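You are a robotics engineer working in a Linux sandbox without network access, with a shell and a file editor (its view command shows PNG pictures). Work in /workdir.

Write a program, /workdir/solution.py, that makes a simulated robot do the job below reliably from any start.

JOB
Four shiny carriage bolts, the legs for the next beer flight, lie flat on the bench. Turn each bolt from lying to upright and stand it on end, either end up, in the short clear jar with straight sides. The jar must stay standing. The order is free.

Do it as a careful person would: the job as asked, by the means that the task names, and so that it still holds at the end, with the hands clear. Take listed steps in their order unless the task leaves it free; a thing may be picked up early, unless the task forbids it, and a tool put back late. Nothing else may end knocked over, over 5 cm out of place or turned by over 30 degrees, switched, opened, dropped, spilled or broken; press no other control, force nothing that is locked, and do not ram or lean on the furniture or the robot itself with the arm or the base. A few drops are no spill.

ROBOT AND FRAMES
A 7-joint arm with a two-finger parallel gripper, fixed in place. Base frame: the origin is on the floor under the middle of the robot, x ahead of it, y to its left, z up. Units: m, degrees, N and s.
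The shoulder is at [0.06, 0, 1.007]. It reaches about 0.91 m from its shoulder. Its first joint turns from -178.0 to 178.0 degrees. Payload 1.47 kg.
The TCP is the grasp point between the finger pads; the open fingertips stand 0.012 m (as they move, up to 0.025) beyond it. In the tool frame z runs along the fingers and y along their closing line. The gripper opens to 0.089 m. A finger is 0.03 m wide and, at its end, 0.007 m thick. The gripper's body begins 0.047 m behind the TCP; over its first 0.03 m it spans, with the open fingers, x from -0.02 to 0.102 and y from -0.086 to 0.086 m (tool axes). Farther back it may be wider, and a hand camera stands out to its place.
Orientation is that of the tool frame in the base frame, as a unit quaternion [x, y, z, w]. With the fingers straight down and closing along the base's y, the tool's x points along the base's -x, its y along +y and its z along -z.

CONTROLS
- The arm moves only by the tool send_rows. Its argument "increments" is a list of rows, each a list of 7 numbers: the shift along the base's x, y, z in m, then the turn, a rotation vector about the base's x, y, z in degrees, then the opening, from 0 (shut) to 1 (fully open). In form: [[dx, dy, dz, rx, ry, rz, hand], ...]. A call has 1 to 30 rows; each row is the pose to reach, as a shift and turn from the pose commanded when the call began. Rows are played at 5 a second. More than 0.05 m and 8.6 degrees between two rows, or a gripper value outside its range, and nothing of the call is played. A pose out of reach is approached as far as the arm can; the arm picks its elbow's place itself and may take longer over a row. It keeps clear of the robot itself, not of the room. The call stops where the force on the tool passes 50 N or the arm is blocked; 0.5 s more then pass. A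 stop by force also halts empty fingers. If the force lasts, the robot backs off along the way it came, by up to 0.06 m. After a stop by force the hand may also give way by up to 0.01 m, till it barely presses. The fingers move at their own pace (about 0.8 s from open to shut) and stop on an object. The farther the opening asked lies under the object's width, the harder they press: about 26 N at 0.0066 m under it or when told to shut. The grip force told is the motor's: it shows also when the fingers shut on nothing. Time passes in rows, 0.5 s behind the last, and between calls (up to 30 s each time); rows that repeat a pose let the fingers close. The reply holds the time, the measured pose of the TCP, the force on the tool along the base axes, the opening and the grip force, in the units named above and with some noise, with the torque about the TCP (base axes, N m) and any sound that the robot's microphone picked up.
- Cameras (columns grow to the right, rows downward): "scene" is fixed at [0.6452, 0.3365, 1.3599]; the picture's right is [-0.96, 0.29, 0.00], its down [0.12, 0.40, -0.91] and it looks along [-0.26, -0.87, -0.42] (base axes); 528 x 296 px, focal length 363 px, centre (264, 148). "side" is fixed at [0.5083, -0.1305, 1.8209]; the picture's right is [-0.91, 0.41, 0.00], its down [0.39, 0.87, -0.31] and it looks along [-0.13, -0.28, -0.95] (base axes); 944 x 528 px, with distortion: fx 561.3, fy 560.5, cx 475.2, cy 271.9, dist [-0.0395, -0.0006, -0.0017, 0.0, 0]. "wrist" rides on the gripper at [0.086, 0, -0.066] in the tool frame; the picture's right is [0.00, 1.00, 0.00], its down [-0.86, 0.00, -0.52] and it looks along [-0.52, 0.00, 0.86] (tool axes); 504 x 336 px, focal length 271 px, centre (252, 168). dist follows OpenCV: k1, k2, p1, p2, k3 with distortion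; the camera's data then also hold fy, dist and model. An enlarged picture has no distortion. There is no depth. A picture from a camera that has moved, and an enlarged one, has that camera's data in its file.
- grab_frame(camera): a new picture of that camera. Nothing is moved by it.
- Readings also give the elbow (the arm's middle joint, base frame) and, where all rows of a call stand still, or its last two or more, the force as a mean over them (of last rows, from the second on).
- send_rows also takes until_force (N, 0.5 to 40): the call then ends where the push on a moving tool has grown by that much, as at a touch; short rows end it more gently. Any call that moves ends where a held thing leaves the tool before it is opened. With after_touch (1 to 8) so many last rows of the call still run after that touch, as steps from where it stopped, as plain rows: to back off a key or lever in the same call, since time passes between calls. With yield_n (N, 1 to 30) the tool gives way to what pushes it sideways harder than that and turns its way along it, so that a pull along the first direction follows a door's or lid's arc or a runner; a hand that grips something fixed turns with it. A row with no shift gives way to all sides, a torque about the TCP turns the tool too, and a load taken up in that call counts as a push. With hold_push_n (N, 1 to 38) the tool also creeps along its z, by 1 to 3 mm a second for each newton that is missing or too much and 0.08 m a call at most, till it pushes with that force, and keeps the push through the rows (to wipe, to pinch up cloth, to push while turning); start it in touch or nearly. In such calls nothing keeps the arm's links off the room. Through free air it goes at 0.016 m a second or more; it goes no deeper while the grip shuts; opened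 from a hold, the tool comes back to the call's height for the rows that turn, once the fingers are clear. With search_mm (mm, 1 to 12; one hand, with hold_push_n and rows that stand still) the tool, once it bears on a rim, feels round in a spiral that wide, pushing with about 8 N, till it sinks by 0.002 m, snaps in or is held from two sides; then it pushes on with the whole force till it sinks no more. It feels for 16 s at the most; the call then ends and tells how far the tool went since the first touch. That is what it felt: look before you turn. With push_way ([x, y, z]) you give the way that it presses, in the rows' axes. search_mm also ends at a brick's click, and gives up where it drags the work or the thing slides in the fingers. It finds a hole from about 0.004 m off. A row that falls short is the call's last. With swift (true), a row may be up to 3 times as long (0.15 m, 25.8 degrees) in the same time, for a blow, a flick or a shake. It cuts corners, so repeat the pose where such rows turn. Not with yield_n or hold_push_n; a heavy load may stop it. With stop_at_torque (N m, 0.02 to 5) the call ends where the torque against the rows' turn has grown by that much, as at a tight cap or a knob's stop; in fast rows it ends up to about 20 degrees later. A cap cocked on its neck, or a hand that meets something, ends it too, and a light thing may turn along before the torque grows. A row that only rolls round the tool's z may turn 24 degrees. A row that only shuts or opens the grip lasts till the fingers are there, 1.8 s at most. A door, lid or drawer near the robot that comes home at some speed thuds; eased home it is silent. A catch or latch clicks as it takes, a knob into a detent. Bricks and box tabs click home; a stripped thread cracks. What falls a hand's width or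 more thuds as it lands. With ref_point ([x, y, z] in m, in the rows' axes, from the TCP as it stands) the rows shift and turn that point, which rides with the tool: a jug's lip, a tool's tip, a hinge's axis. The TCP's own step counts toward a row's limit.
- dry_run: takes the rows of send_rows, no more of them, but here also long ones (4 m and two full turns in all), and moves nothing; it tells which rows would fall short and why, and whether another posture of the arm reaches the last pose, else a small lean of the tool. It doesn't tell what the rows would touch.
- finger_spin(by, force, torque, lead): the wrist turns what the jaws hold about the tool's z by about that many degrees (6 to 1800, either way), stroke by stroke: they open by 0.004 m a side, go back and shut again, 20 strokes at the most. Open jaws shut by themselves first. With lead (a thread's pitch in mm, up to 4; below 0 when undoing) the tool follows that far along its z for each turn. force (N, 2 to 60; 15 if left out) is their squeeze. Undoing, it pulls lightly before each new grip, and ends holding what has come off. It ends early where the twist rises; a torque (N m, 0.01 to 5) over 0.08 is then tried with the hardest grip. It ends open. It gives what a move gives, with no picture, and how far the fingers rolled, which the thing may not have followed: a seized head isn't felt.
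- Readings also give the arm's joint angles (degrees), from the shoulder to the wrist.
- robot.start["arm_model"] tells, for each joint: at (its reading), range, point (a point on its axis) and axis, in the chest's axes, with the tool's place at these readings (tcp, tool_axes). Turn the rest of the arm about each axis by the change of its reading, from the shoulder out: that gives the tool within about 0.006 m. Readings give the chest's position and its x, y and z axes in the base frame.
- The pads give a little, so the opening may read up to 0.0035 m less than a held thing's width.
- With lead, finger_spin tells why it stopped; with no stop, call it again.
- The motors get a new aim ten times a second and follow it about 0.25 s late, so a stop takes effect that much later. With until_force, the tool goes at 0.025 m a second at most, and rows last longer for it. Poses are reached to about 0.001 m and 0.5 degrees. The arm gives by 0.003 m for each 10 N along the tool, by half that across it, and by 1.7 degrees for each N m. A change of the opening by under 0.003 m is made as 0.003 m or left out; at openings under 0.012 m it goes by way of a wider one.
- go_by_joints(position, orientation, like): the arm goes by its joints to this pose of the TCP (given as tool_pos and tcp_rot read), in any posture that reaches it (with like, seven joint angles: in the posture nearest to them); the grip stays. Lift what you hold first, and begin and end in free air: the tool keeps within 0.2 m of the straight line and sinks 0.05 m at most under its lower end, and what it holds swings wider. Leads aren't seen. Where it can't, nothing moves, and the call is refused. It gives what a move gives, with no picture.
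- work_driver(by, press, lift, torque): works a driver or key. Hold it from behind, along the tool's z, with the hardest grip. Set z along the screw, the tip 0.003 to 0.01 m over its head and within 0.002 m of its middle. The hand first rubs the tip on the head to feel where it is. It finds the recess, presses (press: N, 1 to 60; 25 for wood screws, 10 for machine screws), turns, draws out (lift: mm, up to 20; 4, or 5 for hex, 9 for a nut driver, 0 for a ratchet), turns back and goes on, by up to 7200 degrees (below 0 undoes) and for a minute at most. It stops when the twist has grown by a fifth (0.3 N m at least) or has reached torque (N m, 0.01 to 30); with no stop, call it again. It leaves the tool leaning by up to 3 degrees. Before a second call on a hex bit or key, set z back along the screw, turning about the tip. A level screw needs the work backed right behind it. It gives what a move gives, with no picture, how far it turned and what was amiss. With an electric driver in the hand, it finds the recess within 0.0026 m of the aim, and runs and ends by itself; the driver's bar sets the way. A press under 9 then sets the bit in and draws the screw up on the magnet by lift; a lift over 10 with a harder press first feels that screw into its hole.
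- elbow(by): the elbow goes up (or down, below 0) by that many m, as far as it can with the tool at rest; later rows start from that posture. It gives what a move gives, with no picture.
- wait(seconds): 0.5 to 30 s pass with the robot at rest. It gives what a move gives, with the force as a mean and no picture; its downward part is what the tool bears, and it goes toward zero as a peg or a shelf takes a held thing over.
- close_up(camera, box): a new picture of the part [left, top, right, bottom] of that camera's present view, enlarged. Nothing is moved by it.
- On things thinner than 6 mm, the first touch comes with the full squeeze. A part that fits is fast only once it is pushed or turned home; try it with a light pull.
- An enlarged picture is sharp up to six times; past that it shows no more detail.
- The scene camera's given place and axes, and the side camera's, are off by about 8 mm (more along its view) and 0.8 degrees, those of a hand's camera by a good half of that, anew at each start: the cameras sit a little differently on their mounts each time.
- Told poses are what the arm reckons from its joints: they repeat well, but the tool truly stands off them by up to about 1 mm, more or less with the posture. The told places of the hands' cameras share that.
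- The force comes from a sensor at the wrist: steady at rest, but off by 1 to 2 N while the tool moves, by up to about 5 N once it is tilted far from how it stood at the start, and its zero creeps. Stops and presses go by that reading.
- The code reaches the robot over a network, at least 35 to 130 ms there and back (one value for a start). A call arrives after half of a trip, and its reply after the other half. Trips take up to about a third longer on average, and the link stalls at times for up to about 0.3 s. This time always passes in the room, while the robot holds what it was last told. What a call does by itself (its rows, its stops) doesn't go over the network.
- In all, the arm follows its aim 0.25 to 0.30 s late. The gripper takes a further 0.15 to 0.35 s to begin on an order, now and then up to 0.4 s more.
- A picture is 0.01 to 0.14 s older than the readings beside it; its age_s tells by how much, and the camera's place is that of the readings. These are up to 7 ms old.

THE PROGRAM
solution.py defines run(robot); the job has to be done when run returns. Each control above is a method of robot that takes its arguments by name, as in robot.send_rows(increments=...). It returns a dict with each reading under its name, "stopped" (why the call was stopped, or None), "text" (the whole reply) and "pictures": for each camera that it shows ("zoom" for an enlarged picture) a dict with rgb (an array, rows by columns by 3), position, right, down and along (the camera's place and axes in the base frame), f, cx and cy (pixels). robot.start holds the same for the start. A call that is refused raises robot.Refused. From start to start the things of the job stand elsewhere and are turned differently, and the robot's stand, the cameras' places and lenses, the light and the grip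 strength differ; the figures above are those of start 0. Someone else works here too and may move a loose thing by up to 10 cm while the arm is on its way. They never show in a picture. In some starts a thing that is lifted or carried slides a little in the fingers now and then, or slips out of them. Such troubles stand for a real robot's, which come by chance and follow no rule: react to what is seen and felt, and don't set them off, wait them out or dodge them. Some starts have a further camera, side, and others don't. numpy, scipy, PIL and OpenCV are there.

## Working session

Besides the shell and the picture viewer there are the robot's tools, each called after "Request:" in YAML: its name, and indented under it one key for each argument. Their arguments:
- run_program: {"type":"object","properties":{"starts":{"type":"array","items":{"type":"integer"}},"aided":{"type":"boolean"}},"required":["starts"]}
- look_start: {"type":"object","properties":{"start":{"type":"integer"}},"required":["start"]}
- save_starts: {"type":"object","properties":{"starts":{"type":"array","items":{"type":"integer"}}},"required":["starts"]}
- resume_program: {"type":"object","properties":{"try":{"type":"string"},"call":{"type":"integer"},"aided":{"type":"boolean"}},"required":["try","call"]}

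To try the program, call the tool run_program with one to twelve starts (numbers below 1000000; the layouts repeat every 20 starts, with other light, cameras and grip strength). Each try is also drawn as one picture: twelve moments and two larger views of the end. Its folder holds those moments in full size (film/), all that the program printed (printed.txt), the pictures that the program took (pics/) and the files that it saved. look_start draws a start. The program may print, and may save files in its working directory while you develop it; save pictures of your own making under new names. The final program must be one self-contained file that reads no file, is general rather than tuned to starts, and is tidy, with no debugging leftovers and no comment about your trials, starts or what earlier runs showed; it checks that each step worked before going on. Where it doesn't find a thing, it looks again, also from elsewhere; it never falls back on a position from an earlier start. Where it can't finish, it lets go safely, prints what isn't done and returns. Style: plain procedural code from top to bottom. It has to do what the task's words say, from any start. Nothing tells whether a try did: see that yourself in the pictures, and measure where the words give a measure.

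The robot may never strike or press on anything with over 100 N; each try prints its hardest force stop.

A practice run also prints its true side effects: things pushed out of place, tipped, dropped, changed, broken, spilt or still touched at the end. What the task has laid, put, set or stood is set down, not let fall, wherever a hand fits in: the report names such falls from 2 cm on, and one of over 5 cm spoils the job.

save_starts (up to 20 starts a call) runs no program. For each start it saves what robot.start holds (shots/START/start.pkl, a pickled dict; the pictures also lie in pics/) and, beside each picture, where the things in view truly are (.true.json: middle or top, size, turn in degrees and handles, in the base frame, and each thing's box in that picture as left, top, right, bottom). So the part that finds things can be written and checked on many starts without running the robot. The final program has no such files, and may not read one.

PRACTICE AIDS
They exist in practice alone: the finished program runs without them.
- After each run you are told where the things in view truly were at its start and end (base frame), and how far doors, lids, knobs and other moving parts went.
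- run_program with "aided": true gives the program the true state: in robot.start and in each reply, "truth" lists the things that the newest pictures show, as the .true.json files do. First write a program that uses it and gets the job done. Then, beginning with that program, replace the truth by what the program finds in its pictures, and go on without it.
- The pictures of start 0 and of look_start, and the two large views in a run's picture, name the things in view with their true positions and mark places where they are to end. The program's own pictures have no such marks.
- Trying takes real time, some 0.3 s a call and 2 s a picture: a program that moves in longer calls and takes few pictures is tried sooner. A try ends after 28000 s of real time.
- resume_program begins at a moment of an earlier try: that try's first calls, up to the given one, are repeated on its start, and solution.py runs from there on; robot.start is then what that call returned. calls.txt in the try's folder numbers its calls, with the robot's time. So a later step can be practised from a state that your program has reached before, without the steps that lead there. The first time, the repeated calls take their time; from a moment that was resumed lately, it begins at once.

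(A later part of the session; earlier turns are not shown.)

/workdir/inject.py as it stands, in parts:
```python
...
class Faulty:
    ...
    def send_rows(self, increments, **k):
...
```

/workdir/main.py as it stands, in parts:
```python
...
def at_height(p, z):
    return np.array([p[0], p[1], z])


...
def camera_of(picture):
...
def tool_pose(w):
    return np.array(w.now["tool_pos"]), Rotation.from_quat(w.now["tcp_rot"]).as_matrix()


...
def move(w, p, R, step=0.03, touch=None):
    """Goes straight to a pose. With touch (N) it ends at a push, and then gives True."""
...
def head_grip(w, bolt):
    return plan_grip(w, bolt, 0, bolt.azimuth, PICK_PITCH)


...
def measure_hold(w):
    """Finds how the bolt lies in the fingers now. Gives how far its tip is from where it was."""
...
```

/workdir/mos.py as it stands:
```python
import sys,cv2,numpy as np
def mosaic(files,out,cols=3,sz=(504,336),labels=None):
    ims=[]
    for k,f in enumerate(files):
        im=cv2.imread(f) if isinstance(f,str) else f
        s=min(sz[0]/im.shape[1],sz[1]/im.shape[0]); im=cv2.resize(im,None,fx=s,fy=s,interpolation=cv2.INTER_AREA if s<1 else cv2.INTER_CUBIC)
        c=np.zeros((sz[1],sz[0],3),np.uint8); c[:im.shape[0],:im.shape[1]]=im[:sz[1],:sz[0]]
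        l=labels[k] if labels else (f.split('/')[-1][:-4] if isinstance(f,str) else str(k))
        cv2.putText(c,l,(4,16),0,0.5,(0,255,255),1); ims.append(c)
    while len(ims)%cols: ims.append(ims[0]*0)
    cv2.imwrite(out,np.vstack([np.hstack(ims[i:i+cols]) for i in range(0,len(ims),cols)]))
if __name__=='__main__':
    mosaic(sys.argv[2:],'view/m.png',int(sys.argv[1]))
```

Request:
run_program:
  starts: [56,57,58,59,44,62,63,66]

```text
start 56: the program ran to its end; ended at 365 s after 184 calls; force stops 0; side effects: none; picture: runs/015_start56/film.png
truly, at the start (base frame, m): new carriage bolt middle [0.638, -0.284, 0.868], turned -135.0 degrees; finish jar middle [0.479, -0.222, 0.902], turned -119.0 degrees; new carriage bolt middle [0.553, -0.369, 0.868], turned -135.0 degrees; new carriage bolt middle [0.369, -0.553, 0.868], turned -135.0 degrees; new carriage bolt middle [0.284, -0.638, 0.868], turned -135.0 degrees
truly, at the end (base frame, m): new carriage bolt middle [0.488, -0.208, 0.922], turned -32.0 degrees; finish jar middle [0.479, -0.222, 0.902], turned -119.0 degrees; new carriage bolt middle [0.468, -0.213, 0.921], turned 1.0 degrees; new carriage bolt middle [0.477, -0.239, 0.922], turned -10.0 degrees; new carriage bolt middle [0.494, -0.228, 0.922], turned -39.0 degrees
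truly, parts that move: second hold-down clamp turns from 0 (shut) to 90 (open) degrees: 0 at the start, 0 to 0 on the way, 0 at the end; start button slides from 0 (shut) to 3 (open) mm: -0 at the start, -0 to -0 on the way, -0 at the end; first hold-down clamp turns from 0 (shut) to 90 (open) degrees: 0 at the start, 0 to 0 on the way, 0 at the end; router power switch turns from 0 (shut) to 90 (open) degrees: 0 at the start, 0 to 0 on the way, 0 at the end; stop button slides from 0 (shut) to 5 (open) mm: 0 at the start, 0 to 0 on the way, 0 at the end; program dial turns from 0 (shut) to 90 (open) degrees: 0 at the start, 0 to 0 on the way, 0 at the end; top supply drawer slides from 0 (shut) to 360 (open) mm: 0 at the start, 0 to 0 on the way, 0 at the end
Done: all four bolts stand in the jar.

start 57: the program ran to its end; ended at 342 s after 287 calls; force stops 0; side effects: none; picture: runs/015_start57/film.png
truly, at the start (base frame, m): new carriage bolt middle [0.602, -0.249, 0.868], turned -135.0 degrees; finish jar middle [0.476, -0.402, 0.902], turned 160.0 degrees; new carriage bolt middle [0.518, -0.334, 0.868], turned -135.0 degrees; new carriage bolt middle [0.334, -0.517, 0.868], turned -135.0 degrees; new carriage bolt middle [0.249, -0.602, 0.868], turned -135.0 degrees
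truly, at the end (base frame, m): new carriage bolt middle [0.48, -0.393, 0.917], turned -40.0 degrees; finish jar middle [0.476, -0.402, 0.902], turned 161.0 degrees; new carriage bolt middle [0.459, -0.403, 0.922], turned -27.0 degrees; new carriage bolt middle [0.473, -0.399, 0.916], turned 1.0 degrees; new carriage bolt middle [0.491, -0.406, 0.921], turned -38.0 degrees; start button middle [0.454, -0.659, 0.926], slid to -0.0 (shut 0.0, open 0.003); second hold-down clamp middle [0.62, -0.627, 0.948], turned to 0.0 degrees (shut 0.0, open 90.0); stop button middle [0.412, -0.701, 0.935], slid to 0.0 (shut 0.0, open 0.005); router power switch middle [0.499, -0.703, 0.932], turned to 0.0 degrees (shut 0.0, open 90.0); program dial middle [0.46, -0.742, 0.932], turned to 0.0 degrees (shut 0.0, open 90.0)
truly, parts that move: start button slides from 0 (shut) to 3 (open) mm: -0 at the start, -0 to -0 on the way, -0 at the end; second hold-down clamp turns from 0 (shut) to 90 (open) degrees: 0 at the start, 0 to 0 on the way, 0 at the end; first hold-down clamp turns from 0 (shut) to 90 (open) degrees: 0 at the start, 0 to 0 on the way, 0 at the end; router power switch turns from 0 (shut) to 90 (open) degrees: 0 at the start, 0 to 0 on the way, 0 at the end; stop button slides from 0 (shut) to 5 (open) mm: 0 at the start, 0 to 0 on the way, 0 at the end; program dial turns from 0 (shut) to 90 (open) degrees: 0 at the start, 0 to 0 on the way, 0 at the end; router spindle slides from 0 (shut) to 67 (open) mm: 0 at the start, 0 to 0 on the way, 0 at the end; top supply drawer slides from 0 (shut) to 360 (open) mm: 0 at the start, 0 to 0 on the way, 0 at the end
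Not known to be done: bolts were set down in the jar 4 times, and 3 of 4 are seen standing in it.

start 58: the program ran to its end; ended at 286 s after 154 calls; force stops 0; side effects: none; picture: runs/015_start58/film.png
truly, at the start (base frame, m): new carriage bolt middle [0.567, -0.213, 0.868], turned -135.0 degrees; finish jar middle [0.338, -0.342, 0.902], turned -93.0 degrees; new carriage bolt middle [0.482, -0.298, 0.868], turned -135.0 degrees; new carriage bolt middle [0.298, -0.482, 0.868], turned -135.0 degrees; new carriage bolt middle [0.214, -0.567, 0.868], turned -135.0 degrees
truly, at the end (base frame, m): new carriage bolt middle [0.351, -0.353, 0.922], turned -57.0 degrees; finish jar middle [0.338, -0.342, 0.902], turned -93.0 degrees; new carriage bolt middle [0.325, -0.332, 0.922], turned -15.0 degrees; new carriage bolt middle [0.348, -0.33, 0.922], turned -38.0 degrees; new carriage bolt middle [0.328, -0.357, 0.922], turned -37.0 degrees; start button middle [0.419, -0.624, 0.926], slid to -0.0 (shut 0.0, open 0.003); stop button middle [0.376, -0.666, 0.935], slid to 0.0 (shut 0.0, open 0.005); second hold-down clamp middle [0.585, -0.592, 0.948], turned to 0.0 degrees (shut 0.0, open 90.0); router power switch middle [0.463, -0.668, 0.932], turned to 0.0 degrees (shut 0.0, open 90.0)
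truly, parts that move: start button slides from 0 (shut) to 3 (open) mm: -0 at the start, -0 to -0 on the way, -0 at the end; second hold-down clamp turns from 0 (shut) to 90 (open) degrees: 0 at the start, 0 to 0 on the way, 0 at the end; router power switch turns from 0 (shut) to 90 (open) degrees: 0 at the start, 0 to 0 on the way, 0 at the end; stop button slides from 0 (shut) to 5 (open) mm: 0 at the start, 0 to 0 on the way, 0 at the end; first hold-down clamp turns from 0 (shut) to 90 (open) degrees: 0 at the start, 0 to 0 on the way, 0 at the end; program dial turns from 0 (shut) to 90 (open) degrees: 0 at the start, 0 to 0 on the way, 0 at the end; top supply drawer slides from 0 (shut) to 360 (open) mm: 0 at the start, 0 to 0 on the way, 0 at the end; inner cupboard door turns from 0 (shut) to 100 (open) degrees: 0 at the start, 0 to 0 on the way, 0 at the end
Done: all four bolts stand in the jar.

start 59: the program ran to its end; ended at 326 s after 173 calls; force stops 0; side effects: none; picture: runs/015_start59/film.png
truly, at the start (base frame, m): new carriage bolt middle [0.567, -0.213, 0.868], turned -135.0 degrees; finish jar middle [0.306, -0.38, 0.902], turned -77.0 degrees; new carriage bolt middle [0.482, -0.298, 0.868], turned -135.0 degrees; new carriage bolt middle [0.298, -0.482, 0.868], turned -135.0 degrees; new carriage bolt middle [0.214, -0.567, 0.868], turned -135.0 degrees
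truly, at the end (base frame, m): new carriage bolt middle [0.295, -0.368, 0.922], turned -31.0 degrees; finish jar middle [0.306, -0.38, 0.902], turned -77.0 degrees; new carriage bolt middle [0.316, -0.393, 0.922], turned -39.0 degrees; new carriage bolt middle [0.316, -0.368, 0.922], turned -53.0 degrees; new carriage bolt middle [0.294, -0.393, 0.922], turned -42.0 degrees; start button middle [0.419, -0.624, 0.926], slid to -0.0 (shut 0.0, open 0.003); stop button middle [0.376, -0.666, 0.935], slid to 0.0 (shut 0.0, open 0.005); router power switch middle [0.463, -0.668, 0.932], turned to 0.0 degrees (shut 0.0, open 90.0); second hold-down clamp middle [0.585, -0.592, 0.948], turned to 0.0 degrees (shut 0.0, open 90.0); program dial middle [0.425, -0.706, 0.932], turned to 0.0 degrees (shut 0.0, open 90.0)
truly, parts that move: start button slides from 0 (shut) to 3 (open) mm: -0 at the start, -0 to -0 on the way, -0 at the end; stop button slides from 0 (shut) to 5 (open) mm: 0 at the start, 0 to 0 on the way, 0 at the end; second hold-down clamp turns from 0 (shut) to 90 (open) degrees: 0 at the start, 0 to 0 on the way, 0 at the end; router power switch turns from 0 (shut) to 90 (open) degrees: 0 at the start, 0 to 0 on the way, 0 at the end; program dial turns from 0 (shut) to 90 (open) degrees: 0 at the start, 0 to 0 on the way, 0 at the end; first hold-down clamp turns from 0 (shut) to 90 (open) degrees: 0 at the start, 0 to 0 on the way, 0 at the end; inner cupboard door turns from 0 (shut) to 100 (open) degrees: 0 at the start, 0 to 0 on the way, 0 at the end; top supply drawer slides from 0 (shut) to 360 (open) mm: 0 at the start, 0 to 0 on the way, 0 at the end
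Done: all four bolts stand in the jar.

start 44: the program ran to its end; ended at 281 s after 154 calls; force stops 0; side effects: none; picture: runs/015_start44/film.png
truly, at the start (base frame, m): new carriage bolt middle [0.638, -0.213, 0.868], turned -135.0 degrees; finish jar middle [0.489, -0.431, 0.902], turned -135.0 degrees; new carriage bolt middle [0.553, -0.298, 0.868], turned -135.0 degrees; new carriage bolt middle [0.369, -0.482, 0.868], turned -135.0 degrees; new carriage bolt middle [0.284, -0.567, 0.868], turned -135.0 degrees; stop button middle [0.447, -0.666, 0.935], slid to 0.0 (shut 0.0, open 0.005); start button middle [0.489, -0.624, 0.926], slid to -0.0 (shut 0.0, open 0.003)
truly, at the end (base frame, m): new carriage bolt middle [0.494, -0.415, 0.922], turned -14.0 degrees; finish jar middle [0.489, -0.431, 0.902], turned -135.0 degrees; new carriage bolt middle [0.474, -0.428, 0.922], turned 6.0 degrees; new carriage bolt middle [0.484, -0.447, 0.922], turned -16.0 degrees; new carriage bolt middle [0.505, -0.438, 0.922], turned -36.0 degrees; start button middle [0.489, -0.624, 0.926], slid to -0.0 (shut 0.0, open 0.003); stop button middle [0.447, -0.666, 0.935], slid to 0.0 (shut 0.0, open 0.005); second hold-down clamp middle [0.656, -0.592, 0.948], turned to 0.0 degrees (shut 0.0, open 90.0); router power switch middle [0.534, -0.668, 0.932], turned to 0.0 degrees (shut 0.0, open 90.0); program dial middle [0.496, -0.706, 0.932], turned to 0.0 degrees (shut 0.0, open 90.0)
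truly, parts that move: stop button slides from 0 (shut) to 5 (open) mm: 0 at the start, 0 to 0 on the way, 0 at the end; start button slides from 0 (shut) to 3 (open) mm: -0 at the start, -0 to -0 on the way, -0 at the end; router power switch turns from 0 (shut) to 90 (open) degrees: 0 at the start, 0 to 0 on the way, 0 at the end; program dial turns from 0 (shut) to 90 (open) degrees: 0 at the start, 0 to 0 on the way, 0 at the end; second hold-down clamp turns from 0 (shut) to 90 (open) degrees: 0 at the start, 0 to 0 on the way, 0 at the end; router spindle slides from 0 (shut) to 67 (open) mm: 0 at the start, 0 to 0 on the way, 0 at the end; first hold-down clamp turns from 0 (shut) to 90 (open) degrees: 0 at the start, 0 to 0 on the way, 0 at the end; inner cupboard door turns from 0 (shut) to 100 (open) degrees: 0 at the start, 0 to 0 on the way, 0 at the end
Done: all four bolts stand in the jar.

start 62: the program ran to its end; ended at 329 s after 170 calls; force stops 0; side effects: none; picture: runs/015_start62/film.png
truly, at the start (base frame, m): new carriage bolt middle [0.602, -0.178, 0.868], turned -135.0 degrees; finish jar middle [0.443, -0.166, 0.902], turned 106.0 degrees; new carriage bolt middle [0.518, -0.263, 0.868], turned -135.0 degrees; new carriage bolt middle [0.334, -0.447, 0.868], turned -135.0 degrees; new carriage bolt middle [0.249, -0.532, 0.868], turned -135.0 degrees; stop button middle [0.412, -0.631, 0.935], slid to 0.0 (shut 0.0, open 0.005); start button middle [0.454, -0.588, 0.926], slid to -0.0 (shut 0.0, open 0.003)
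truly, at the end (base frame, m): new carriage bolt middle [0.427, -0.163, 0.922], turned 8.0 degrees; finish jar middle [0.443, -0.166, 0.902], turned 106.0 degrees; new carriage bolt middle [0.447, -0.15, 0.922], turned -11.0 degrees; new carriage bolt middle [0.44, -0.182, 0.922], turned -11.0 degrees; new carriage bolt middle [0.459, -0.172, 0.922], turned -28.0 degrees
truly, parts that move: stop button slides from 0 (shut) to 5 (open) mm: 0 at the start, 0 to 0 on the way, 0 at the end; start button slides from 0 (shut) to 3 (open) mm: -0 at the start, -0 to -0 on the way, -0 at the end; router power switch turns from 0 (shut) to 90 (open) degrees: 0 at the start, 0 to 0 on the way, 0 at the end; second hold-down clamp turns from 0 (shut) to 90 (open) degrees: 0 at the start, 0 to 0 on the way, 0 at the end; program dial turns from 0 (shut) to 90 (open) degrees: 0 at the start, 0 to 0 on the way, 0 at the end; first hold-down clamp turns from 0 (shut) to 90 (open) degrees: 0 at the start, 0 to 0 on the way, 0 at the end
Done: all four bolts stand in the jar.

start 63: the program ran to its end; ended at 335 s after 179 calls; force stops 0; side effects: none; picture: runs/015_start63/film.png
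truly, at the start (base frame, m): new carriage bolt middle [0.567, -0.213, 0.868], turned -135.0 degrees; finish jar middle [0.144, -0.449, 0.902], turned -86.0 degrees; new carriage bolt middle [0.482, -0.298, 0.868], turned -135.0 degrees; new carriage bolt middle [0.298, -0.482, 0.868], turned -135.0 degrees; new carriage bolt middle [0.214, -0.567, 0.868], turned -135.0 degrees
truly, at the end (base frame, m): new carriage bolt middle [0.149, -0.464, 0.922], turned -63.0 degrees; finish jar middle [0.144, -0.449, 0.902], turned -86.0 degrees; new carriage bolt middle [0.128, -0.455, 0.922], turned -66.0 degrees; new carriage bolt middle [0.136, -0.434, 0.922], turned -54.0 degrees; new carriage bolt middle [0.158, -0.441, 0.922], turned -63.0 degrees; stop button middle [0.376, -0.666, 0.935], slid to 0.0 (shut 0.0, open 0.005); start button middle [0.419, -0.624, 0.926], slid to -0.0 (shut 0.0, open 0.003)
truly, parts that move: second hold-down clamp turns from 0 (shut) to 90 (open) degrees: 0 at the start, 0 to 0 on the way, 0 at the end; start button slides from 0 (shut) to 3 (open) mm: -0 at the start, -0 to -0 on the way, -0 at the end; first hold-down clamp turns from 0 (shut) to 90 (open) degrees: 0 at the start, 0 to 0 on the way, 0 at the end; router power switch turns from 0 (shut) to 90 (open) degrees: 0 at the start, 0 to 0 on the way, 0 at the end; stop button slides from 0 (shut) to 5 (open) mm: 0 at the start, 0 to 0 on the way, 0 at the end; program dial turns from 0 (shut) to 90 (open) degrees: 0 at the start, 0 to 0 on the way, 0 at the end; inner cupboard door turns from 0 (shut) to 100 (open) degrees: 0 at the start, 0 to 0 on the way, 0 at the end; drill chuck turns from 0 (shut) to 360 (open) degrees: 0 at the start, 0 to 0 on the way, 0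 at the end
Done: all four bolts stand in the jar.

start 66: the program ran to its end; ended at 325 s after 170 calls; force stops 0; side effects: none; picture: runs/015_start66/film.png
truly, at the start (base frame, m): new carriage bolt middle [0.638, -0.143, 0.868], turned -135.0 degrees; finish jar middle [0.438, -0.215, 0.902], turned 167.0 degrees; new carriage bolt middle [0.553, -0.228, 0.868], turned -135.0 degrees; new carriage bolt middle [0.369, -0.411, 0.868], turned -135.0 degrees; new carriage bolt middle [0.284, -0.496, 0.868], turned -135.0 degrees; start button middle [0.489, -0.553, 0.926], slid to -0.0 (shut 0.0, open 0.003); stop button middle [0.447, -0.595, 0.935], slid to 0.0 (shut 0.0, open 0.005)
truly, at the end (base frame, m): new carriage bolt middle [0.422, -0.211, 0.922], turned 2.0 degrees; finish jar middle [0.438, -0.215, 0.902], turned 167.0 degrees; new carriage bolt middle [0.443, -0.2, 0.922], turned -18.0 degrees; new carriage bolt middle [0.433, -0.231, 0.922], turned -19.0 degrees; new carriage bolt middle [0.453, -0.223, 0.922], turned -38.0 degrees; start button middle [0.489, -0.553, 0.926], slid to -0.0 (shut 0.0, open 0.003)
truly, parts that move: start button slides from 0 (shut) to 3 (open) mm: -0 at the start, -0 to -0 on the way, -0 at the end; stop button slides from 0 (shut) to 5 (open) mm: 0 at the start, 0 to 0 on the way, 0 at the end; second hold-down clamp turns from 0 (shut) to 90 (open) degrees: 0 at the start, 0 to 0 on the way, 0 at the end; router power switch turns from 0 (shut) to 90 (open) degrees: 0 at the start, 0 to 0 on the way, 0 at the end; program dial turns from 0 (shut) to 90 (open) degrees: 0 at the start, 0 to 0 on the way, 0 at the end
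Done: all four bolts stand in the jar.
```

```bash
cd /workdir && cat runs/015_start57/log.txt | cut -c1-220 | head -150; ls runs/015_start57 runs/015_start57/film
```

```text
mount [-1.2313  0.6641 -3.0044  1.0877  1.976   9.6152] 0.3764
survey 0 0.55 -42.1693
  bolt guesses [0.38 0.36 0.28 0.25 0.24 0.09 0.09 0.09 0.09 0.08]
    fit_lying [ 0.6011 -0.2496  0.8705] snr 118.4 tone 1.0 len 0.1 stretch 1.001
  bolt [ 0.5625 -0.2111  0.871 ] -44.9 0.8596
    fit_lying [ 0.5165 -0.333   0.8705] snr 110.7 tone 1.0 len 0.0993 stretch 1.001
  bolt [ 0.4782 -0.2947  0.871 ] -45.0 0.8596
    fit_lying [ 0.3338 -0.5149  0.8705] snr 96.8 tone 1.0 len 0.0975 stretch 1.0025
  bolt [ 0.2944 -0.4764  0.871 ] -44.4 0.8589
    fit_lying [ 0.5873 -0.2348  0.8705] snr 89.0 tone 0.98 len 0.087 stretch 1.0015
    fit_lying [ 0.2497 -0.5989  0.8705] snr 86.1 tone 0.99 len 0.0975 stretch 1.003
  bolt [ 0.2104 -0.5604  0.871 ] -44.4 0.8587
  jar guesses [0.37 0.18 0.13]
    jar [ 0.4749 -0.4013  0.8592] score 0.47 0
    fit_lying [ 0.5171 -0.3329  0.8697] snr 97.3 tone 1.0 len 0.0985 stretch 0.9995
    fit_lying [ 0.5189 -0.3332  0.8697] snr 77.5 tone 1.0 len 0.099 stretch 0.998
    fit_lying [ 0.5178 -0.3332  0.8697] snr 92.1 tone 1.0 len 0.099 stretch 0.999
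    fit_lying [ 0.5173 -0.3345  0.8697] snr 86.5 tone 1.0 len 0.099 stretch 0.9995
refine [-1.5997  1.4182 -3.2062 -5.4758 -0.7068 10.0325] 0.0012 0.0003
    jar [ 0.4755 -0.4015  0.8592] score 0.49 0
    fit_lying [ 0.335  -0.5182  0.8697] snr 81.4 tone 1.0 len 0.0998 stretch 0.997
  close [ 0.2964 -0.4798  0.8702] -44.9 0.86 moved 0.0039
bolt 31.8 [ 0.2964 -0.4798  0.8702] room 0.0398
  stop 42.8 stopped in row 10: the force on the tool changed by as much as was asked; the commanded pose now lies on the row's line, as far along as the tool got [0.2957, -0.4797, 0.8876] [-0.5, 0.1, 0.9]
  touch 0.0004 [-52.2, 8.5, -13.0, 126.6, 16.2, 29.0, -33.0]
  gap 0.0216
    jar [ 0.4749 -0.4029  0.8596] score 0.48 0
    held angle 69.2 depth 0.0007 y 0.0001 0.008 tone 0.93
  spot 0 0 cost 0.0 way -106.4223
    held angle 50.7 depth -0.0013 y -0.0005 0.096 tone 0.79
    held angle 50.8 depth 0.0002 y -0.0001 0.076 tone 0.94
  stop 75.4 stopped in row 11: the force on the tool changed by as much as was asked; the commanded pose now lies on the row's line, as far along as the tool got [0.4743, -0.4092, 0.9836] [1.6, -0.4, 1.2]
  floor 75.4 -0.0002 [-35.0, 15.5, 4.8, 103.7, -50.9, 63.4, -81.0] [1.6, -0.4, 1.2]
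    head 0.49 r 0.0304 az 114 lean 29
    jar [ 0.4767 -0.4023  0.8596] score 0.4 1
    fit_lying [ 0.2497 -0.6025  0.8701] snr 80.2 tone 1.0 len 0.0993 stretch 0.9985
  close [ 0.2111 -0.564   0.8706] -44.9 0.86 moved 0.0037
bolt 96.2 [ 0.2111 -0.564   0.8706] room 0.2152
  stop 107.7 stopped in row 10: the force on the tool changed by as much as was asked; the commanded pose now lies on the row's line, as far along as the tool got [0.2107, -0.5636, 0.8875] [-0.3, 0.1, 0.8]
  touch -0.0001 [-58.6, 18.3, -19.9, 113.2, 26.4, 36.8, -51.4]
  gap 0.0219
    head 0.44 r 0.0304 az 112 lean 29
    jar [ 0.4753 -0.4029  0.8595] score 0.42 1
    held angle 69.3 depth 0.001 y 0.0 0.006 tone 0.92
  spot 100 -30 cost 2.5 way -6.3648
    held angle 66.9 depth -0.0018 y -0.0 0.014 tone 0.94
    held angle 67.1 depth 0.0003 y -0.0001 0.016 tone 0.94
  stop 139.9 stopped in row 11: the force on the tool changed by as much as was asked; the commanded pose now lies on the row's line, as far along as the tool got [0.5108, -0.3934, 0.975] [4.6, 0.1, 1.0]
  floor 139.9 -0.0 [-14.2, 52.1, -9.3, 60.6, -54.6, 105.7, -66.3] [4.6, 0.1, 1.0]
    head 0.61 r 0.0236 az -8 lean 11
    head 0.49 r 0.0304 az 132 lean 29
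    jar [ 0.4767 -0.4011  0.8595] score 0.33 2
    fit_lying [ 0.6034 -0.2498  0.87  ] snr 90.5 tone 1.0 len 0.0993 stretch 0.998
  close [ 0.5648 -0.2113  0.8705] -44.9 0.8601 moved 0.0023
bolt 159.6 [ 0.5648 -0.2113  0.8705] room 0.0422
  stop 170.8 stopped in row 10: the force on the tool changed by as much as was asked; the commanded pose now lies on the row's line, as far along as the tool got [0.565, -0.2113, 0.8878] [-0.3, -0.1, 0.7]
  touch 0.0003 [-16.5, 10.6, -4.8, 123.6, -12.9, 29.9, 34.2]
  gap 0.0219
    head 0.66 r 0.0237 az -7 lean 7
    head 0.46 r 0.0302 az 132 lean 29
    jar [ 0.4769 -0.4013  0.8598] score 0.35 2
    held angle 69.1 depth 0.0009 y 0.0002 0.006 tone 0.93
  spot -150 -30 cost 16.5991 way -256.1368
    held angle 68.1 depth -0.0008 y -0.0001 0.012 tone 0.93
    held angle 68.2 depth 0.0001 y -0.0001 0.012 tone 0.94
  stop 200.9 stopped in row 11: the force on the tool changed by as much as was asked; the commanded pose now lies on the row's line, as far along as the tool got [0.4856, -0.367, 0.9752] [4.9, 0.4, 1.0]
  floor 200.9 -0.0001 [-3.2, 41.1, -20.6, 81.5, -50.4, 95.7, -50.7] [4.9, 0.4, 1.0]
    head 0.6 r 0.0264 az -21 lean 11
    head 0.55 r 0.0243 az 79 lean 11
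    head 0.49 r 0.0295 az 130 lean 29
    jar [ 0.4755 -0.4011  0.8598] score 0.3 3
  posture 220.7 [-47.7, -21.3, -1.2, 106.3, -0.6, 70.1, 0.5]
    fit_lying [ 0.5183 -0.3345  0.8703] snr 96.3 tone 1.0 len 0.0993 stretch 0.9985
  close [ 0.4798 -0.2959  0.8708] -45.0 0.8602 moved 0.002
bolt 223.2 [ 0.4798 -0.2959  0.8708] room 0.0288
  stop 234.2 stopped in row 11: the force on the tool changed by as much as was asked; the commanded pose now lies on the row's line, as far along as the tool got [0.4804, -0.2952, 0.8878] [-0.6, -0.1, 0.9]
  touch 0.0 [-39.5, 4.4, 5.0, 132.2, -8.4, 25.9, 17.3]
  gap 0.0216
    head 0.59 r 0.0242 az 81 lean 11
    head 0.58 r 0.0257 az -21 lean 11
    head 0.45 r 0.0297 az 132 lean 29
    jar [ 0.4765 -0.4009  0.8598] score 0.31 3
    held angle 69.2 depth 0.0004 y 0.0 0.0 tone 0.94
  spot -75 -10 cost 23.6739 way -181.1946
    held angle 68.1 depth -0.0009 y -0.0002 0.0 tone 0.94
    held angle 68.3 depth 0.0001 y -0.0002 0.0 tone 0.94
  stop 264.0 stopped in row 12: the force on the tool changed by as much as was asked; the commanded pose now lies on the row's line, as far along as the tool got [0.4626, -0.3845, 0.9769] [3.1, -0.4, 1.5]
  floor 264.0 -0.0005 [-25.9, 18.3, 4.6, 109.5, -70.5, 77.2, -46.4] [3.1, -0.4, 1.5]
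    head 0.64 r 0.0249 az 178 lean 11
    head 0.52 r 0.0263 az -23 lean 11
    head 0.48 r 0.029 az 117 lean 29
    jar [ 0.4759 -0.4011  0.8598] score 0.22 3
survey 0 0.55 -49.2592
  bolt guesses [0.11 0.1  0.1  0.1  0.1  0.09 0.09 0.09 0.08 0.08]
    fit_lying [ 0.1663 -0.2779  0.8703] snr 1.6 tone 0.59 len 0.0553 stretch 0.936
    fit_lying [0.5426 0.0759 0.8703] snr 1.6 tone 0.43 len 0.13 stretch 0.945
    fit_lying [ 0.4762 -0.3636  0.8703] snr 1.4 tone 0.72 len 0.0935 stretch 0.919
    fit_lying [ 0.5189 -0.382   0.8703] snr 3.7 tone 0.63 len 0.061 stretch 1.0265
    fit_lying [ 0.3004 -0.1743  0.8703] snr 1.4 tone 0.47 len 0.1098 stretch 1.043
    fit_lying [ 0.6961 -0.3367  0.8703] snr 1.6 tone 0.59 len 0.1303 stretch 0.9125
    fit_lying [ 0.195  -0.2697  0.8703] snr 1.5 tone 0.71 len 0.0508 stretch 0.958
    fit_lying [ 0.725  -0.308   0.8703] snr 1.8 tone 0.41 len 0.1323 stretch 1.0905
    fit_lying [ 0.5855 -0.4441  0.8703] snr 1.7 tone 0.54 len 0.1333 stretch 0.9915
    fit_lying [ 0.6478 -0.3823  0.8703] snr 1.8 tone 0.7 len 0.1358 stretch 1.0735
survey -12 0.42 -49.2592
  bolt guesses [0.15 0.13 0.12 0.11 0.1  0.1  0.1  0.09 0.09 0.08]
    fit_lying [0.4729 0.077  0.8703] snr 1.0 tone 0.74 len 0.1233 stretch 0.96
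    fit_lying [0.5289 0.0213 0.8703] snr 1.1 tone 0.83 len 0.1403 stretch 0.9695
    fit_lying [0.464  0.0826 0.8703] snr 1.5 tone 0.49 len 0.1365 stretch 1.009
    fit_lying [ 0.2    -0.1023  0.8703] snr 1.4 tone 0.65 len 0.0643 stretch 0.9665
    fit_lying [ 0.5448 -0.4019  0.8703] snr 4.2 tone 0.78 len 0.0453 stretch 0.912
    fit_lying [ 0.4959 -0.3951  0.8703] snr 13.6 tone 0.54 len 0.0373 stretch 1.006
    fit_lying [ 0.0724 -0.1743  0.8703] snr 1.2 tone 0.65 len 0.066 stretch 0.9285
    fit_lying [ 0.2058 -0.2529  0.8703] snr 1.4 tone 0.84 len 0.0643 stretch 0.9235
    fit_lying [ 0.0757 -0.1687  0.8703] snr 1.7 tone 0.65 len 0.1083 stretch 0.968
    fit_lying [ 0.1529 -0.2328  0.8703] snr 1.4 tone 0.52 len 0.1298 stretch 1.033
survey 12 0.42 -49.2592
  bolt guesses [0.08 0.08 0.07 0.06 0.05 0.05 0.05 0.05 0.05 0.04]
    fit_lying [ 0.1447 -0.1533  0.8703] snr 1.2 tone 0.73 len 0.1028 stretch 1.008
    fit_lying [ 0.2236 -0.0408  0.8703] snr 1.5 tone 0.62 len 0.0623 stretch 0.9265
    fit_lying [ 0.2942 -0.1471  0.8703] snr 1.8 tone 0.57 len 0.134 stretch 0.9675
    fit_lying [ 0.2251 -0.0592  0.8703] snr 1.5 tone 0.52 len 0.1303 stretch 0.908
    fit_lying [ 0.1614 -0.1389  0.8703] snr 1.3 tone 0.62 len 0.0913 stretch 1.0655
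    fit_lying [ 0.1384 -0.163   0.8703] snr 1.4 tone 0.67 len 0.0635 stretch 1.0415
    fit_lying [ 0.4949 -0.3993  0.8703] snr 4.6 tone 0.71 len 0.0338 stretch 1.0365
    fit_lying [ 0.2172 -0.0495  0.8703] snr 1.4 tone 0.53 len 0.1085 stretch 0.9475
    fit_lying [ 0.1076 -0.168   0.8703] snr 2.4 tone 0.61 len 0.0523 stretch 0.9315
    fit_lying [ 0.471  -0.4252  0.8703] snr 4.6 tone 0.78 len 0.069 stretch 1.0655
survey 22 0.55 -49.2592
  bolt guesses [0.11 0.1  0.09 0.09 0.09 0.08 0.08 0.08 0.07 0.07]
    fit_lying [ 0.4744 -0.4091  0.8703] snr 2.8 tone 0.54 len 0.0638 stretch 1.048
    fit_lying [ 0.4096 -0.1511  0.8703] snr 3.1 tone 0.58 len 0.1278 stretch 0.934
    fit_lying [ 0.5023 -0.6354  0.8703] snr 9.8 tone 0.41 len 0.1393 stretch 1.1
    fit_lying [ 0.3212 -0.0895  0.8703] snr 1.3 tone 0.68 len 0.1028 stretch 0.9925
    fit_lying [ 0.3469 -0.0898  0.8703] snr 1.5 tone 0.76 len 0.133 stretch 0.9525
    fit_lying [ 0.4896 -0.6227  0.8703] snr 10.9 tone 0.43 len 0.1335 stretch 1.0515
    fit_lying [ 0.2767 -0.2024  0.8703] snr 2.0 tone 0.54 len 0.0463 stretch 0.9
    fit_lying [ 0.6824 -0.3369  0.8703] snr 1.8 tone 0.45 len 0.1363 stretch 1.0475
    fit_lying [ 0.6364 -0.399   0.8703] snr 1.6 tone 0.61 len 0.137 stretch 1.0005
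    fit_lying [ 0.5396 -0.4966  0.8703] snr 1.3 tone 0.53 len 0.1425 stretch 0.932
survey -22 0.55 -49.2592
  bolt guesses [0.15 0.12 0.11 0.1  0.1  0.1  0.1  0.09 0.08 0.08]
    fit_lying [ 0.3487 -0.6941  0.8703] snr 3.2 tone 0.88 len 0.0685 stretch 0.9965
    fit_lying [ 0.5491 -0.5922  0.8703] snr 2.7 tone 0.55 len 0.1243 stretch 0.9555
    fit_lying [ 0.5446 -0.5894  0.8703] snr 4.5 tone 0.5 len 0.1375 stretch 1.0415
    fit_lying [ 0.5311 -0.5745  0.8703] snr 4.3 tone 0.55 len 0.1198 stretch 1.0015
    fit_lying [ 0.0223 -0.2719  0.8703] snr 1.0 tone 0.39 len 0.1375 stretch 1.046
    fit_lying [ 0.5058 -0.3955  0.8703] snr 8.3 tone 0.55 len 0.0685 stretch 1.0915
    fit_lying [ 0.084  -0.2973  0.8703] snr 1.3 tone 0.66 len 0.051 stretch 0.9
    fit_lying [ 0.549  -0.3844  0.8703] snr 6.1 tone 0.58 len 0.0643 stretch 0.9365
runs/015_start57:
calls.txt
film
film.png
log.txt
pics
printed.txt
solution.py

runs/015_start57/film:
00_0s.png
01_18s.png
02_46s.png
03_66s.png
04_85s.png
05_105s.png
06_132s.png
07_160s.png
08_189s.png
09_231s.png
10_294s.png
11_342s.png
```

View /workdir/runs/015_start57/film.png

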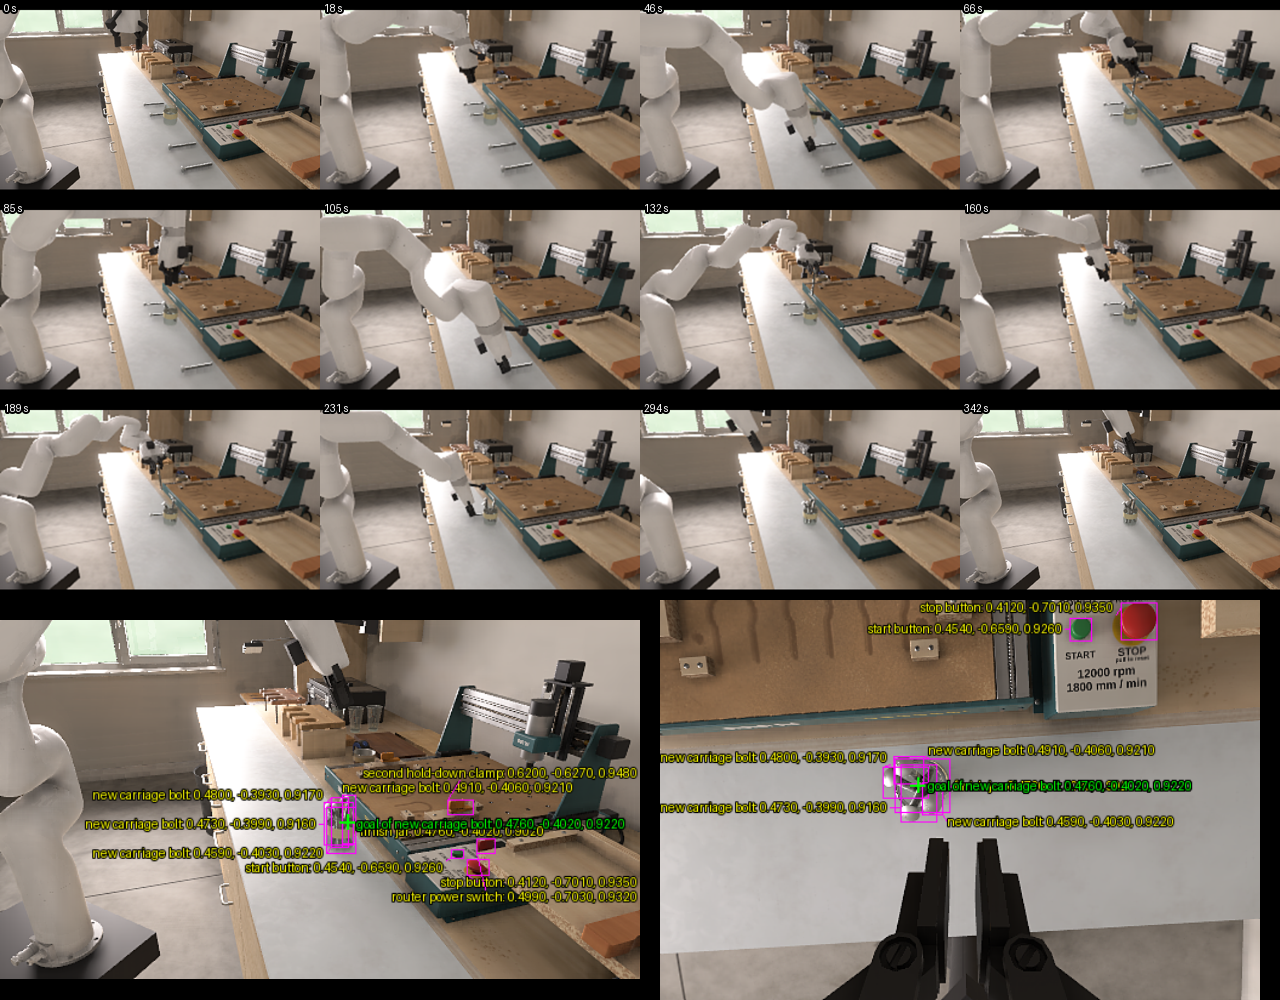

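```bash
cd /workdir && sed -n 25,60p runs/015_start57/calls.txt | cut -c1-200; ls runs/015_start57/pics | head -70 | tr '\n' ' '
```

```text
25 25.1 s close_up
26 28.7 s send_rows
27 28.8 s grab_frame
28 28.9 s close_up
29 31.8 s send_rows
30 31.9 s grab_frame
31 32.0 s close_up
32 33.5 s send_rows
33 40.1 s send_rows
34 42.8 s send_rows
35 43.8 s send_rows
36 45.7 s send_rows
37 47.3 s send_rows
38 49.5 s send_rows
39 51.4 s send_rows
40 51.5 s grab_frame
41 51.6 s close_up
42 52.5 s close_up
43 60.5 s send_rows
44 63.5 s send_rows
45 63.6 s close_up
46 65.7 s send_rows
47 65.8 s close_up
48 67.0 s send_rows
49 72.6 s send_rows
50 75.4 s send_rows
51 77.3 s send_rows
52 79.3 s send_rows
53 81.2 s send_rows
54 82.9 s send_rows
55 85.5 s send_rows
56 90.8 s send_rows
57 92.5 s send_rows
58 92.6 s grab_frame
59 92.7 s close_up
60 96.2 s send_rows
000_scene.json 000_scene.png 000_side.json 000_side.png 000_wrist.json 000_wrist.png 005_wrist.json 005_wrist.png 008_wrist.json 008_wrist.png 009_zoom.json 009_zoom.png 011_zoom.json 011_zoom.png 012_zoom.json 012_zoom.png 013_zoom.json 013_zoom.png 014_zoom.json 014_zoom.png 015_zoom.json 015_zoom.png 017_wrist.json 017_wrist.png 018_zoom.json 018_zoom.png 021_wrist.json 021_wrist.png 022_zoom.json 022_zoom.png 024_wrist.json 024_wrist.png 025_zoom.json 025_zoom.png 028_wrist.json 028_wrist.png 029_zoom.json 029_zoom.png 031_wrist.json 031_wrist.png 032_zoom.json 032_zoom.png 035_wrist.json 035_wrist.png 036_zoom.json 036_zoom.png 048_wrist.json 048_wrist.png 049_zoom.json 049_zoom.png 050_zoom.json 050_zoom.png 054_zoom.json 054_zoom.png 057_zoom.json 057_zoom.png 072_wrist.json 072_wrist.png 073_zoom.json 073_zoom.png 076_wrist.json 076_wrist.png 077_zoom.json 077_zoom.png 089_wrist.json 089_wrist.png 090_zoom.json 090_zoom.png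 091_zoom.json 091_zoom.png 
```

```bash
cd /workdir && P=runs/015_start57/pics; python3 mos.py 2 $P/050_zoom.png $P/054_zoom.png $P/057_zoom.png $P/073_zoom.png
```

```text
(no output)
```

View /workdir/view/m.png

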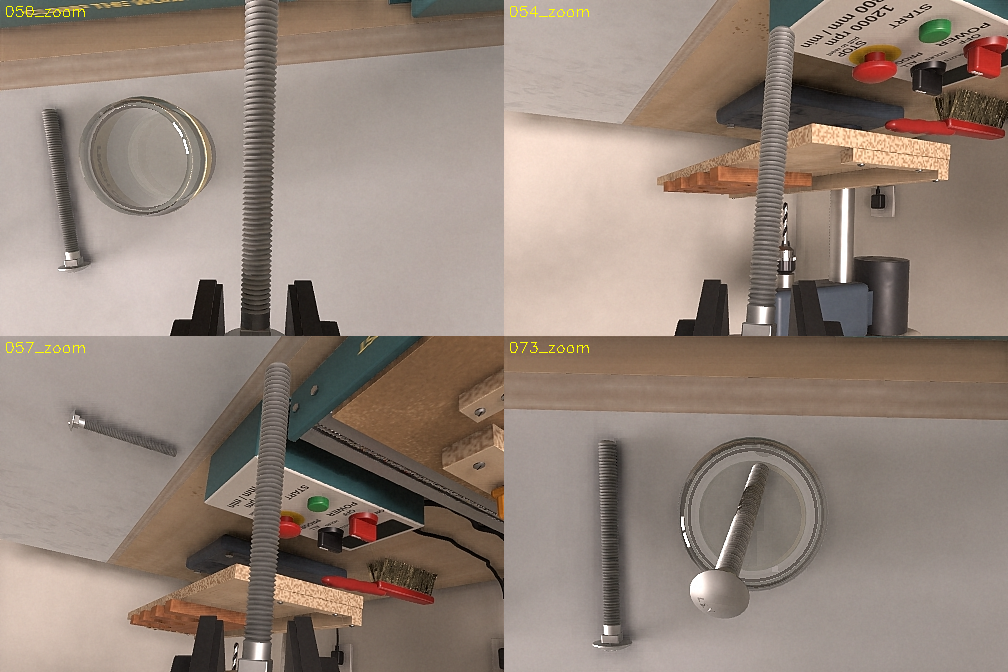

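```bash
cd /workdir && cat > solution.py <<'E'
import numpy as np
def show(robot, tag, r):
    g=robot.grab_frame(camera="scene"); g2=robot.grab_frame(camera="wrist")
    T=g.get("truth",[])+g2.get("truth",[])
    seen=set()
    print(tag, r["t"], r["tool_pos"], r["finger_gap"], r["contact_force"], r["torque"])
    for t in T:
        if ('carriage' in t['name'] or t['name']=='finish jar') and np.hypot(t['centre'][0]-.476,t['centre'][1]+.402)<0.05:
            k=str(t['centre'])
            if k in seen: continue
            seen.add(k); print('   ',{k:v for k,v in t.items() if k not in('box','size')})
def run(robot):
    show(robot,'start',robot.start)
    o=0.029/0.089
    r=robot.send_rows(increments=[[0,0,0,0,0,0,o]]*4); show(robot,'open',r)
    up=np.array([np.tan(np.radians(7.3))*np.cos(np.radians(-106.4)),np.tan(np.radians(7.3))*np.sin(np.radians(-106.4)),1]); up/=np.linalg.norm(up)
    for k in range(5):
        r=robot.send_rows(increments=[[*(up*0.008),0,0,0,o]]*2); show(robot,'up',r)
E
```

```text
(no output)
```

Request:
resume_program:
  try: "015_start57"
  call: 50
  aided: true

```text
start 57: the program ran to its end; ended at 84 s after 20 calls; force stops 0; side effects: none; picture: runs/016_start57/film.png
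truly, at the start (base frame, m): new carriage bolt middle [0.602, -0.249, 0.868], turned -135.0 degrees; finish jar middle [0.476, -0.402, 0.902], turned 160.0 degrees; new carriage bolt middle [0.518, -0.334, 0.868], turned -135.0 degrees; new carriage bolt middle [0.334, -0.517, 0.868], turned -135.0 degrees; new carriage bolt middle [0.249, -0.602, 0.868], turned -135.0 degrees
truly, at the end (base frame, m): new carriage bolt middle [0.602, -0.249, 0.868], turned -135.0 degrees; finish jar middle [0.476, -0.402, 0.902], turned 160.0 degrees; new carriage bolt middle [0.518, -0.334, 0.868], turned -135.0 degrees; new carriage bolt middle [0.477, -0.398, 0.916], turned -1.0 degrees; new carriage bolt middle [0.249, -0.602, 0.868], turned -135.0 degrees; start button middle [0.454, -0.659, 0.926], slid to -0.0 (shut 0.0, open 0.003); second hold-down clamp middle [0.62, -0.627, 0.948], turned to 0.0 degrees (shut 0.0, open 90.0); router power switch middle [0.499, -0.703, 0.932], turned to 0.0 degrees (shut 0.0, open 90.0); stop button middle [0.412, -0.701, 0.935], slid to 0.0 (shut 0.0, open 0.005); program dial middle [0.46, -0.742, 0.932], turned to 0.0 degrees (shut 0.0, open 90.0); first hold-down clamp middle [0.868, -0.38, 0.948], turned to 0.0 degrees (shut 0.0, open 90.0)
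truly, parts that move: start button slides from 0 (shut) to 3 (open) mm: -0 at the start, -0 to -0 on the way, -0 at the end; second hold-down clamp turns from 0 (shut) to 90 (open) degrees: 0 at the start, 0 to 0 on the way, 0 at the end; first hold-down clamp turns from 0 (shut) to 90 (open) degrees: 0 at the start, 0 to 0 on the way, 0 at the end; router power switch turns from 0 (shut) to 90 (open) degrees: 0 at the start, 0 to 0 on the way, 0 at the end; stop button slides from 0 (shut) to 5 (open) mm: 0 at the start, 0 to 0 on the way, 0 at the end; program dial turns from 0 (shut) to 90 (open) degrees: 0 at the start, 0 to 0 on the way, 0 at the end; second clamp stud slides from 0 (shut) to 3 (open) mm: 0 at the start, 0 to 0 on the way, 0 at the end
start 75.4 [0.4744, -0.4092, 0.9836] 0.0213 [1.6, -0.4, 1.2] [0.09, 0.17, -0.17]
    {'name': 'finish jar', 'centre': [0.476, -0.402, 0.902], 'yaw': 160.0, 'tilt': 0, 'foot_top_z': [0.86, 0.944]}
    {'name': 'new carriage bolt', 'centre': [0.475, -0.418, 0.922], 'yaw': -4.0, 'tilt': 8, 'foot_top_z': [0.864, 0.98]}
open 77.5 [0.4744, -0.4093, 0.9836] 0.0289 [1.6, -0.4, 0.5] [0.09, 0.18, -0.17]
    {'name': 'finish jar', 'centre': [0.476, -0.402, 0.902], 'yaw': 160.0, 'tilt': 0, 'foot_top_z': [0.86, 0.944]}
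    {'name': 'new carriage bolt', 'centre': [0.472, -0.418, 0.922], 'yaw': -4.0, 'tilt': 10, 'foot_top_z': [0.863, 0.98]}
up 78.8 [0.4736, -0.4105, 0.9916] 0.0289 [1.9, -0.4, 0.6] [0.11, 0.19, -0.2]
    {'name': 'finish jar', 'centre': [0.476, -0.402, 0.902], 'yaw': 160.0, 'tilt': 0, 'foot_top_z': [0.86, 0.944]}
    {'name': 'new carriage bolt', 'centre': [0.472, -0.418, 0.922], 'yaw': -3.0, 'tilt': 10, 'foot_top_z': [0.863, 0.98]}
up 80.0 [0.4729, -0.4117, 0.9992] 0.0289 [1.8, -0.4, 0.6] [0.11, 0.18, -0.2]
    {'name': 'finish jar', 'centre': [0.476, -0.402, 0.902], 'yaw': 160.0, 'tilt': 0, 'foot_top_z': [0.86, 0.944]}
    {'name': 'new carriage bolt', 'centre': [0.469, -0.417, 0.921], 'yaw': -1.0, 'tilt': 12, 'foot_top_z': [0.863, 0.98]}
up 81.3 [0.4724, -0.4129, 1.007] 0.0289 [1.7, -0.3, 0.5] [0.09, 0.18, -0.18]
    {'name': 'finish jar', 'centre': [0.476, -0.402, 0.902], 'yaw': 160.0, 'tilt': 0, 'foot_top_z': [0.86, 0.944]}
    {'name': 'new carriage bolt', 'centre': [0.477, -0.398, 0.916], 'yaw': -1.0, 'tilt': 30, 'foot_top_z': [0.86, 0.973]}
up 82.5 [0.4731, -0.4135, 1.0154] 0.0289 [2.1, -0.5, 0.4] [0.1, 0.22, -0.22]
    {'name': 'finish jar', 'centre': [0.476, -0.402, 0.902], 'yaw': 160.0, 'tilt': 0, 'foot_top_z': [0.86, 0.944]}
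    {'name': 'new carriage bolt', 'centre': [0.477, -0.398, 0.916], 'yaw': -1.0, 'tilt': 30, 'foot_top_z': [0.86, 0.973]}
up 83.8 [0.472, -0.4145, 1.0228] 0.0289 [1.5, -0.5, 0.5] [0.12, 0.16, -0.16]
    {'name': 'finish jar', 'centre': [0.476, -0.402, 0.902], 'yaw': 160.0, 'tilt': 0, 'foot_top_z': [0.86, 0.944]}
    {'name': 'new carriage bolt', 'centre': [0.477, -0.398, 0.916], 'yaw': -1.0, 'tilt': 30, 'foot_top_z': [0.86, 0.973]}
```

```bash
cd /workdir && python3 - <<'E'
s=open('main.py').read()
s=s[:s.index('def run(robot):')]
s+='''
def show(w, tag):
    robot=w.robot
    g=robot.grab_frame(camera="scene"); g2=robot.grab_frame(camera="wrist")
    T=g.get("truth",[])+g2.get("truth",[])
    seen=set()
    r=w.now
    print(tag, r["t"], r["tool_pos"], r["finger_gap"], r["contact_force"], r["torque"])
    d=measure_hold(w); p,R=tool_pose(w)
    print('   slid',round(d,4),'head',w.hold.head.round(4),'axis',w.hold.axis.round(3),'centre',(p+R@(w.hold.head+0.054*w.hold.axis)).round(4))
    for t in T:
        if ('carriage' in t['name']) and t['centre'][2]>0.9:
            k=str(t['centre'])
            if k in seen: continue
            seen.add(k); print('   ',{k:v for k,v in t.items() if k not in('box','size')})
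def run(robot):
    p, R = np.array(robot.start["tool_pos"]), Rotation.from_quat(robot.start["tcp_rot"]).as_matrix()
    g=robot.grab_frame(camera="wrist")
    told = camera_of(g["pictures"]["wrist"])
    a=np.radians(50.8)
    w = SimpleNamespace(robot=robot, now=robot.start, opening=0.0,
        eye=SimpleNamespace(place=(told.place - p) @ R, axes=told.axes @ R),
        mount=np.array([-1.5997,1.4182,-3.2062,-5.4758,-0.7068,10.0325])/1000, bench=0.8596,
        hold=SimpleNamespace(head=np.array([-0.005,0,0.016]),axis=np.array([np.sin(a),0,np.cos(a)]),gap=0.022))
    b=SimpleNamespace(head=np.array([0.3,-0.48,0.87]),azimuth=-45.); w.lying=[]; w.standing=[]; w.jar=None
    w.hold.head=head_grip(w,b).hold.head
    show(w,'start')
    for z in (1.06,1.02,0.995,0.987):
        move(w,at_height(p,z),R,step=0.02); show(w,'z')
    move(w,at_height(p,0.975),R,step=0.0015,touch=2.5); show(w,'touch')
'''
open('solution.py','w').write(s)
E
```

```text
(no output)
```

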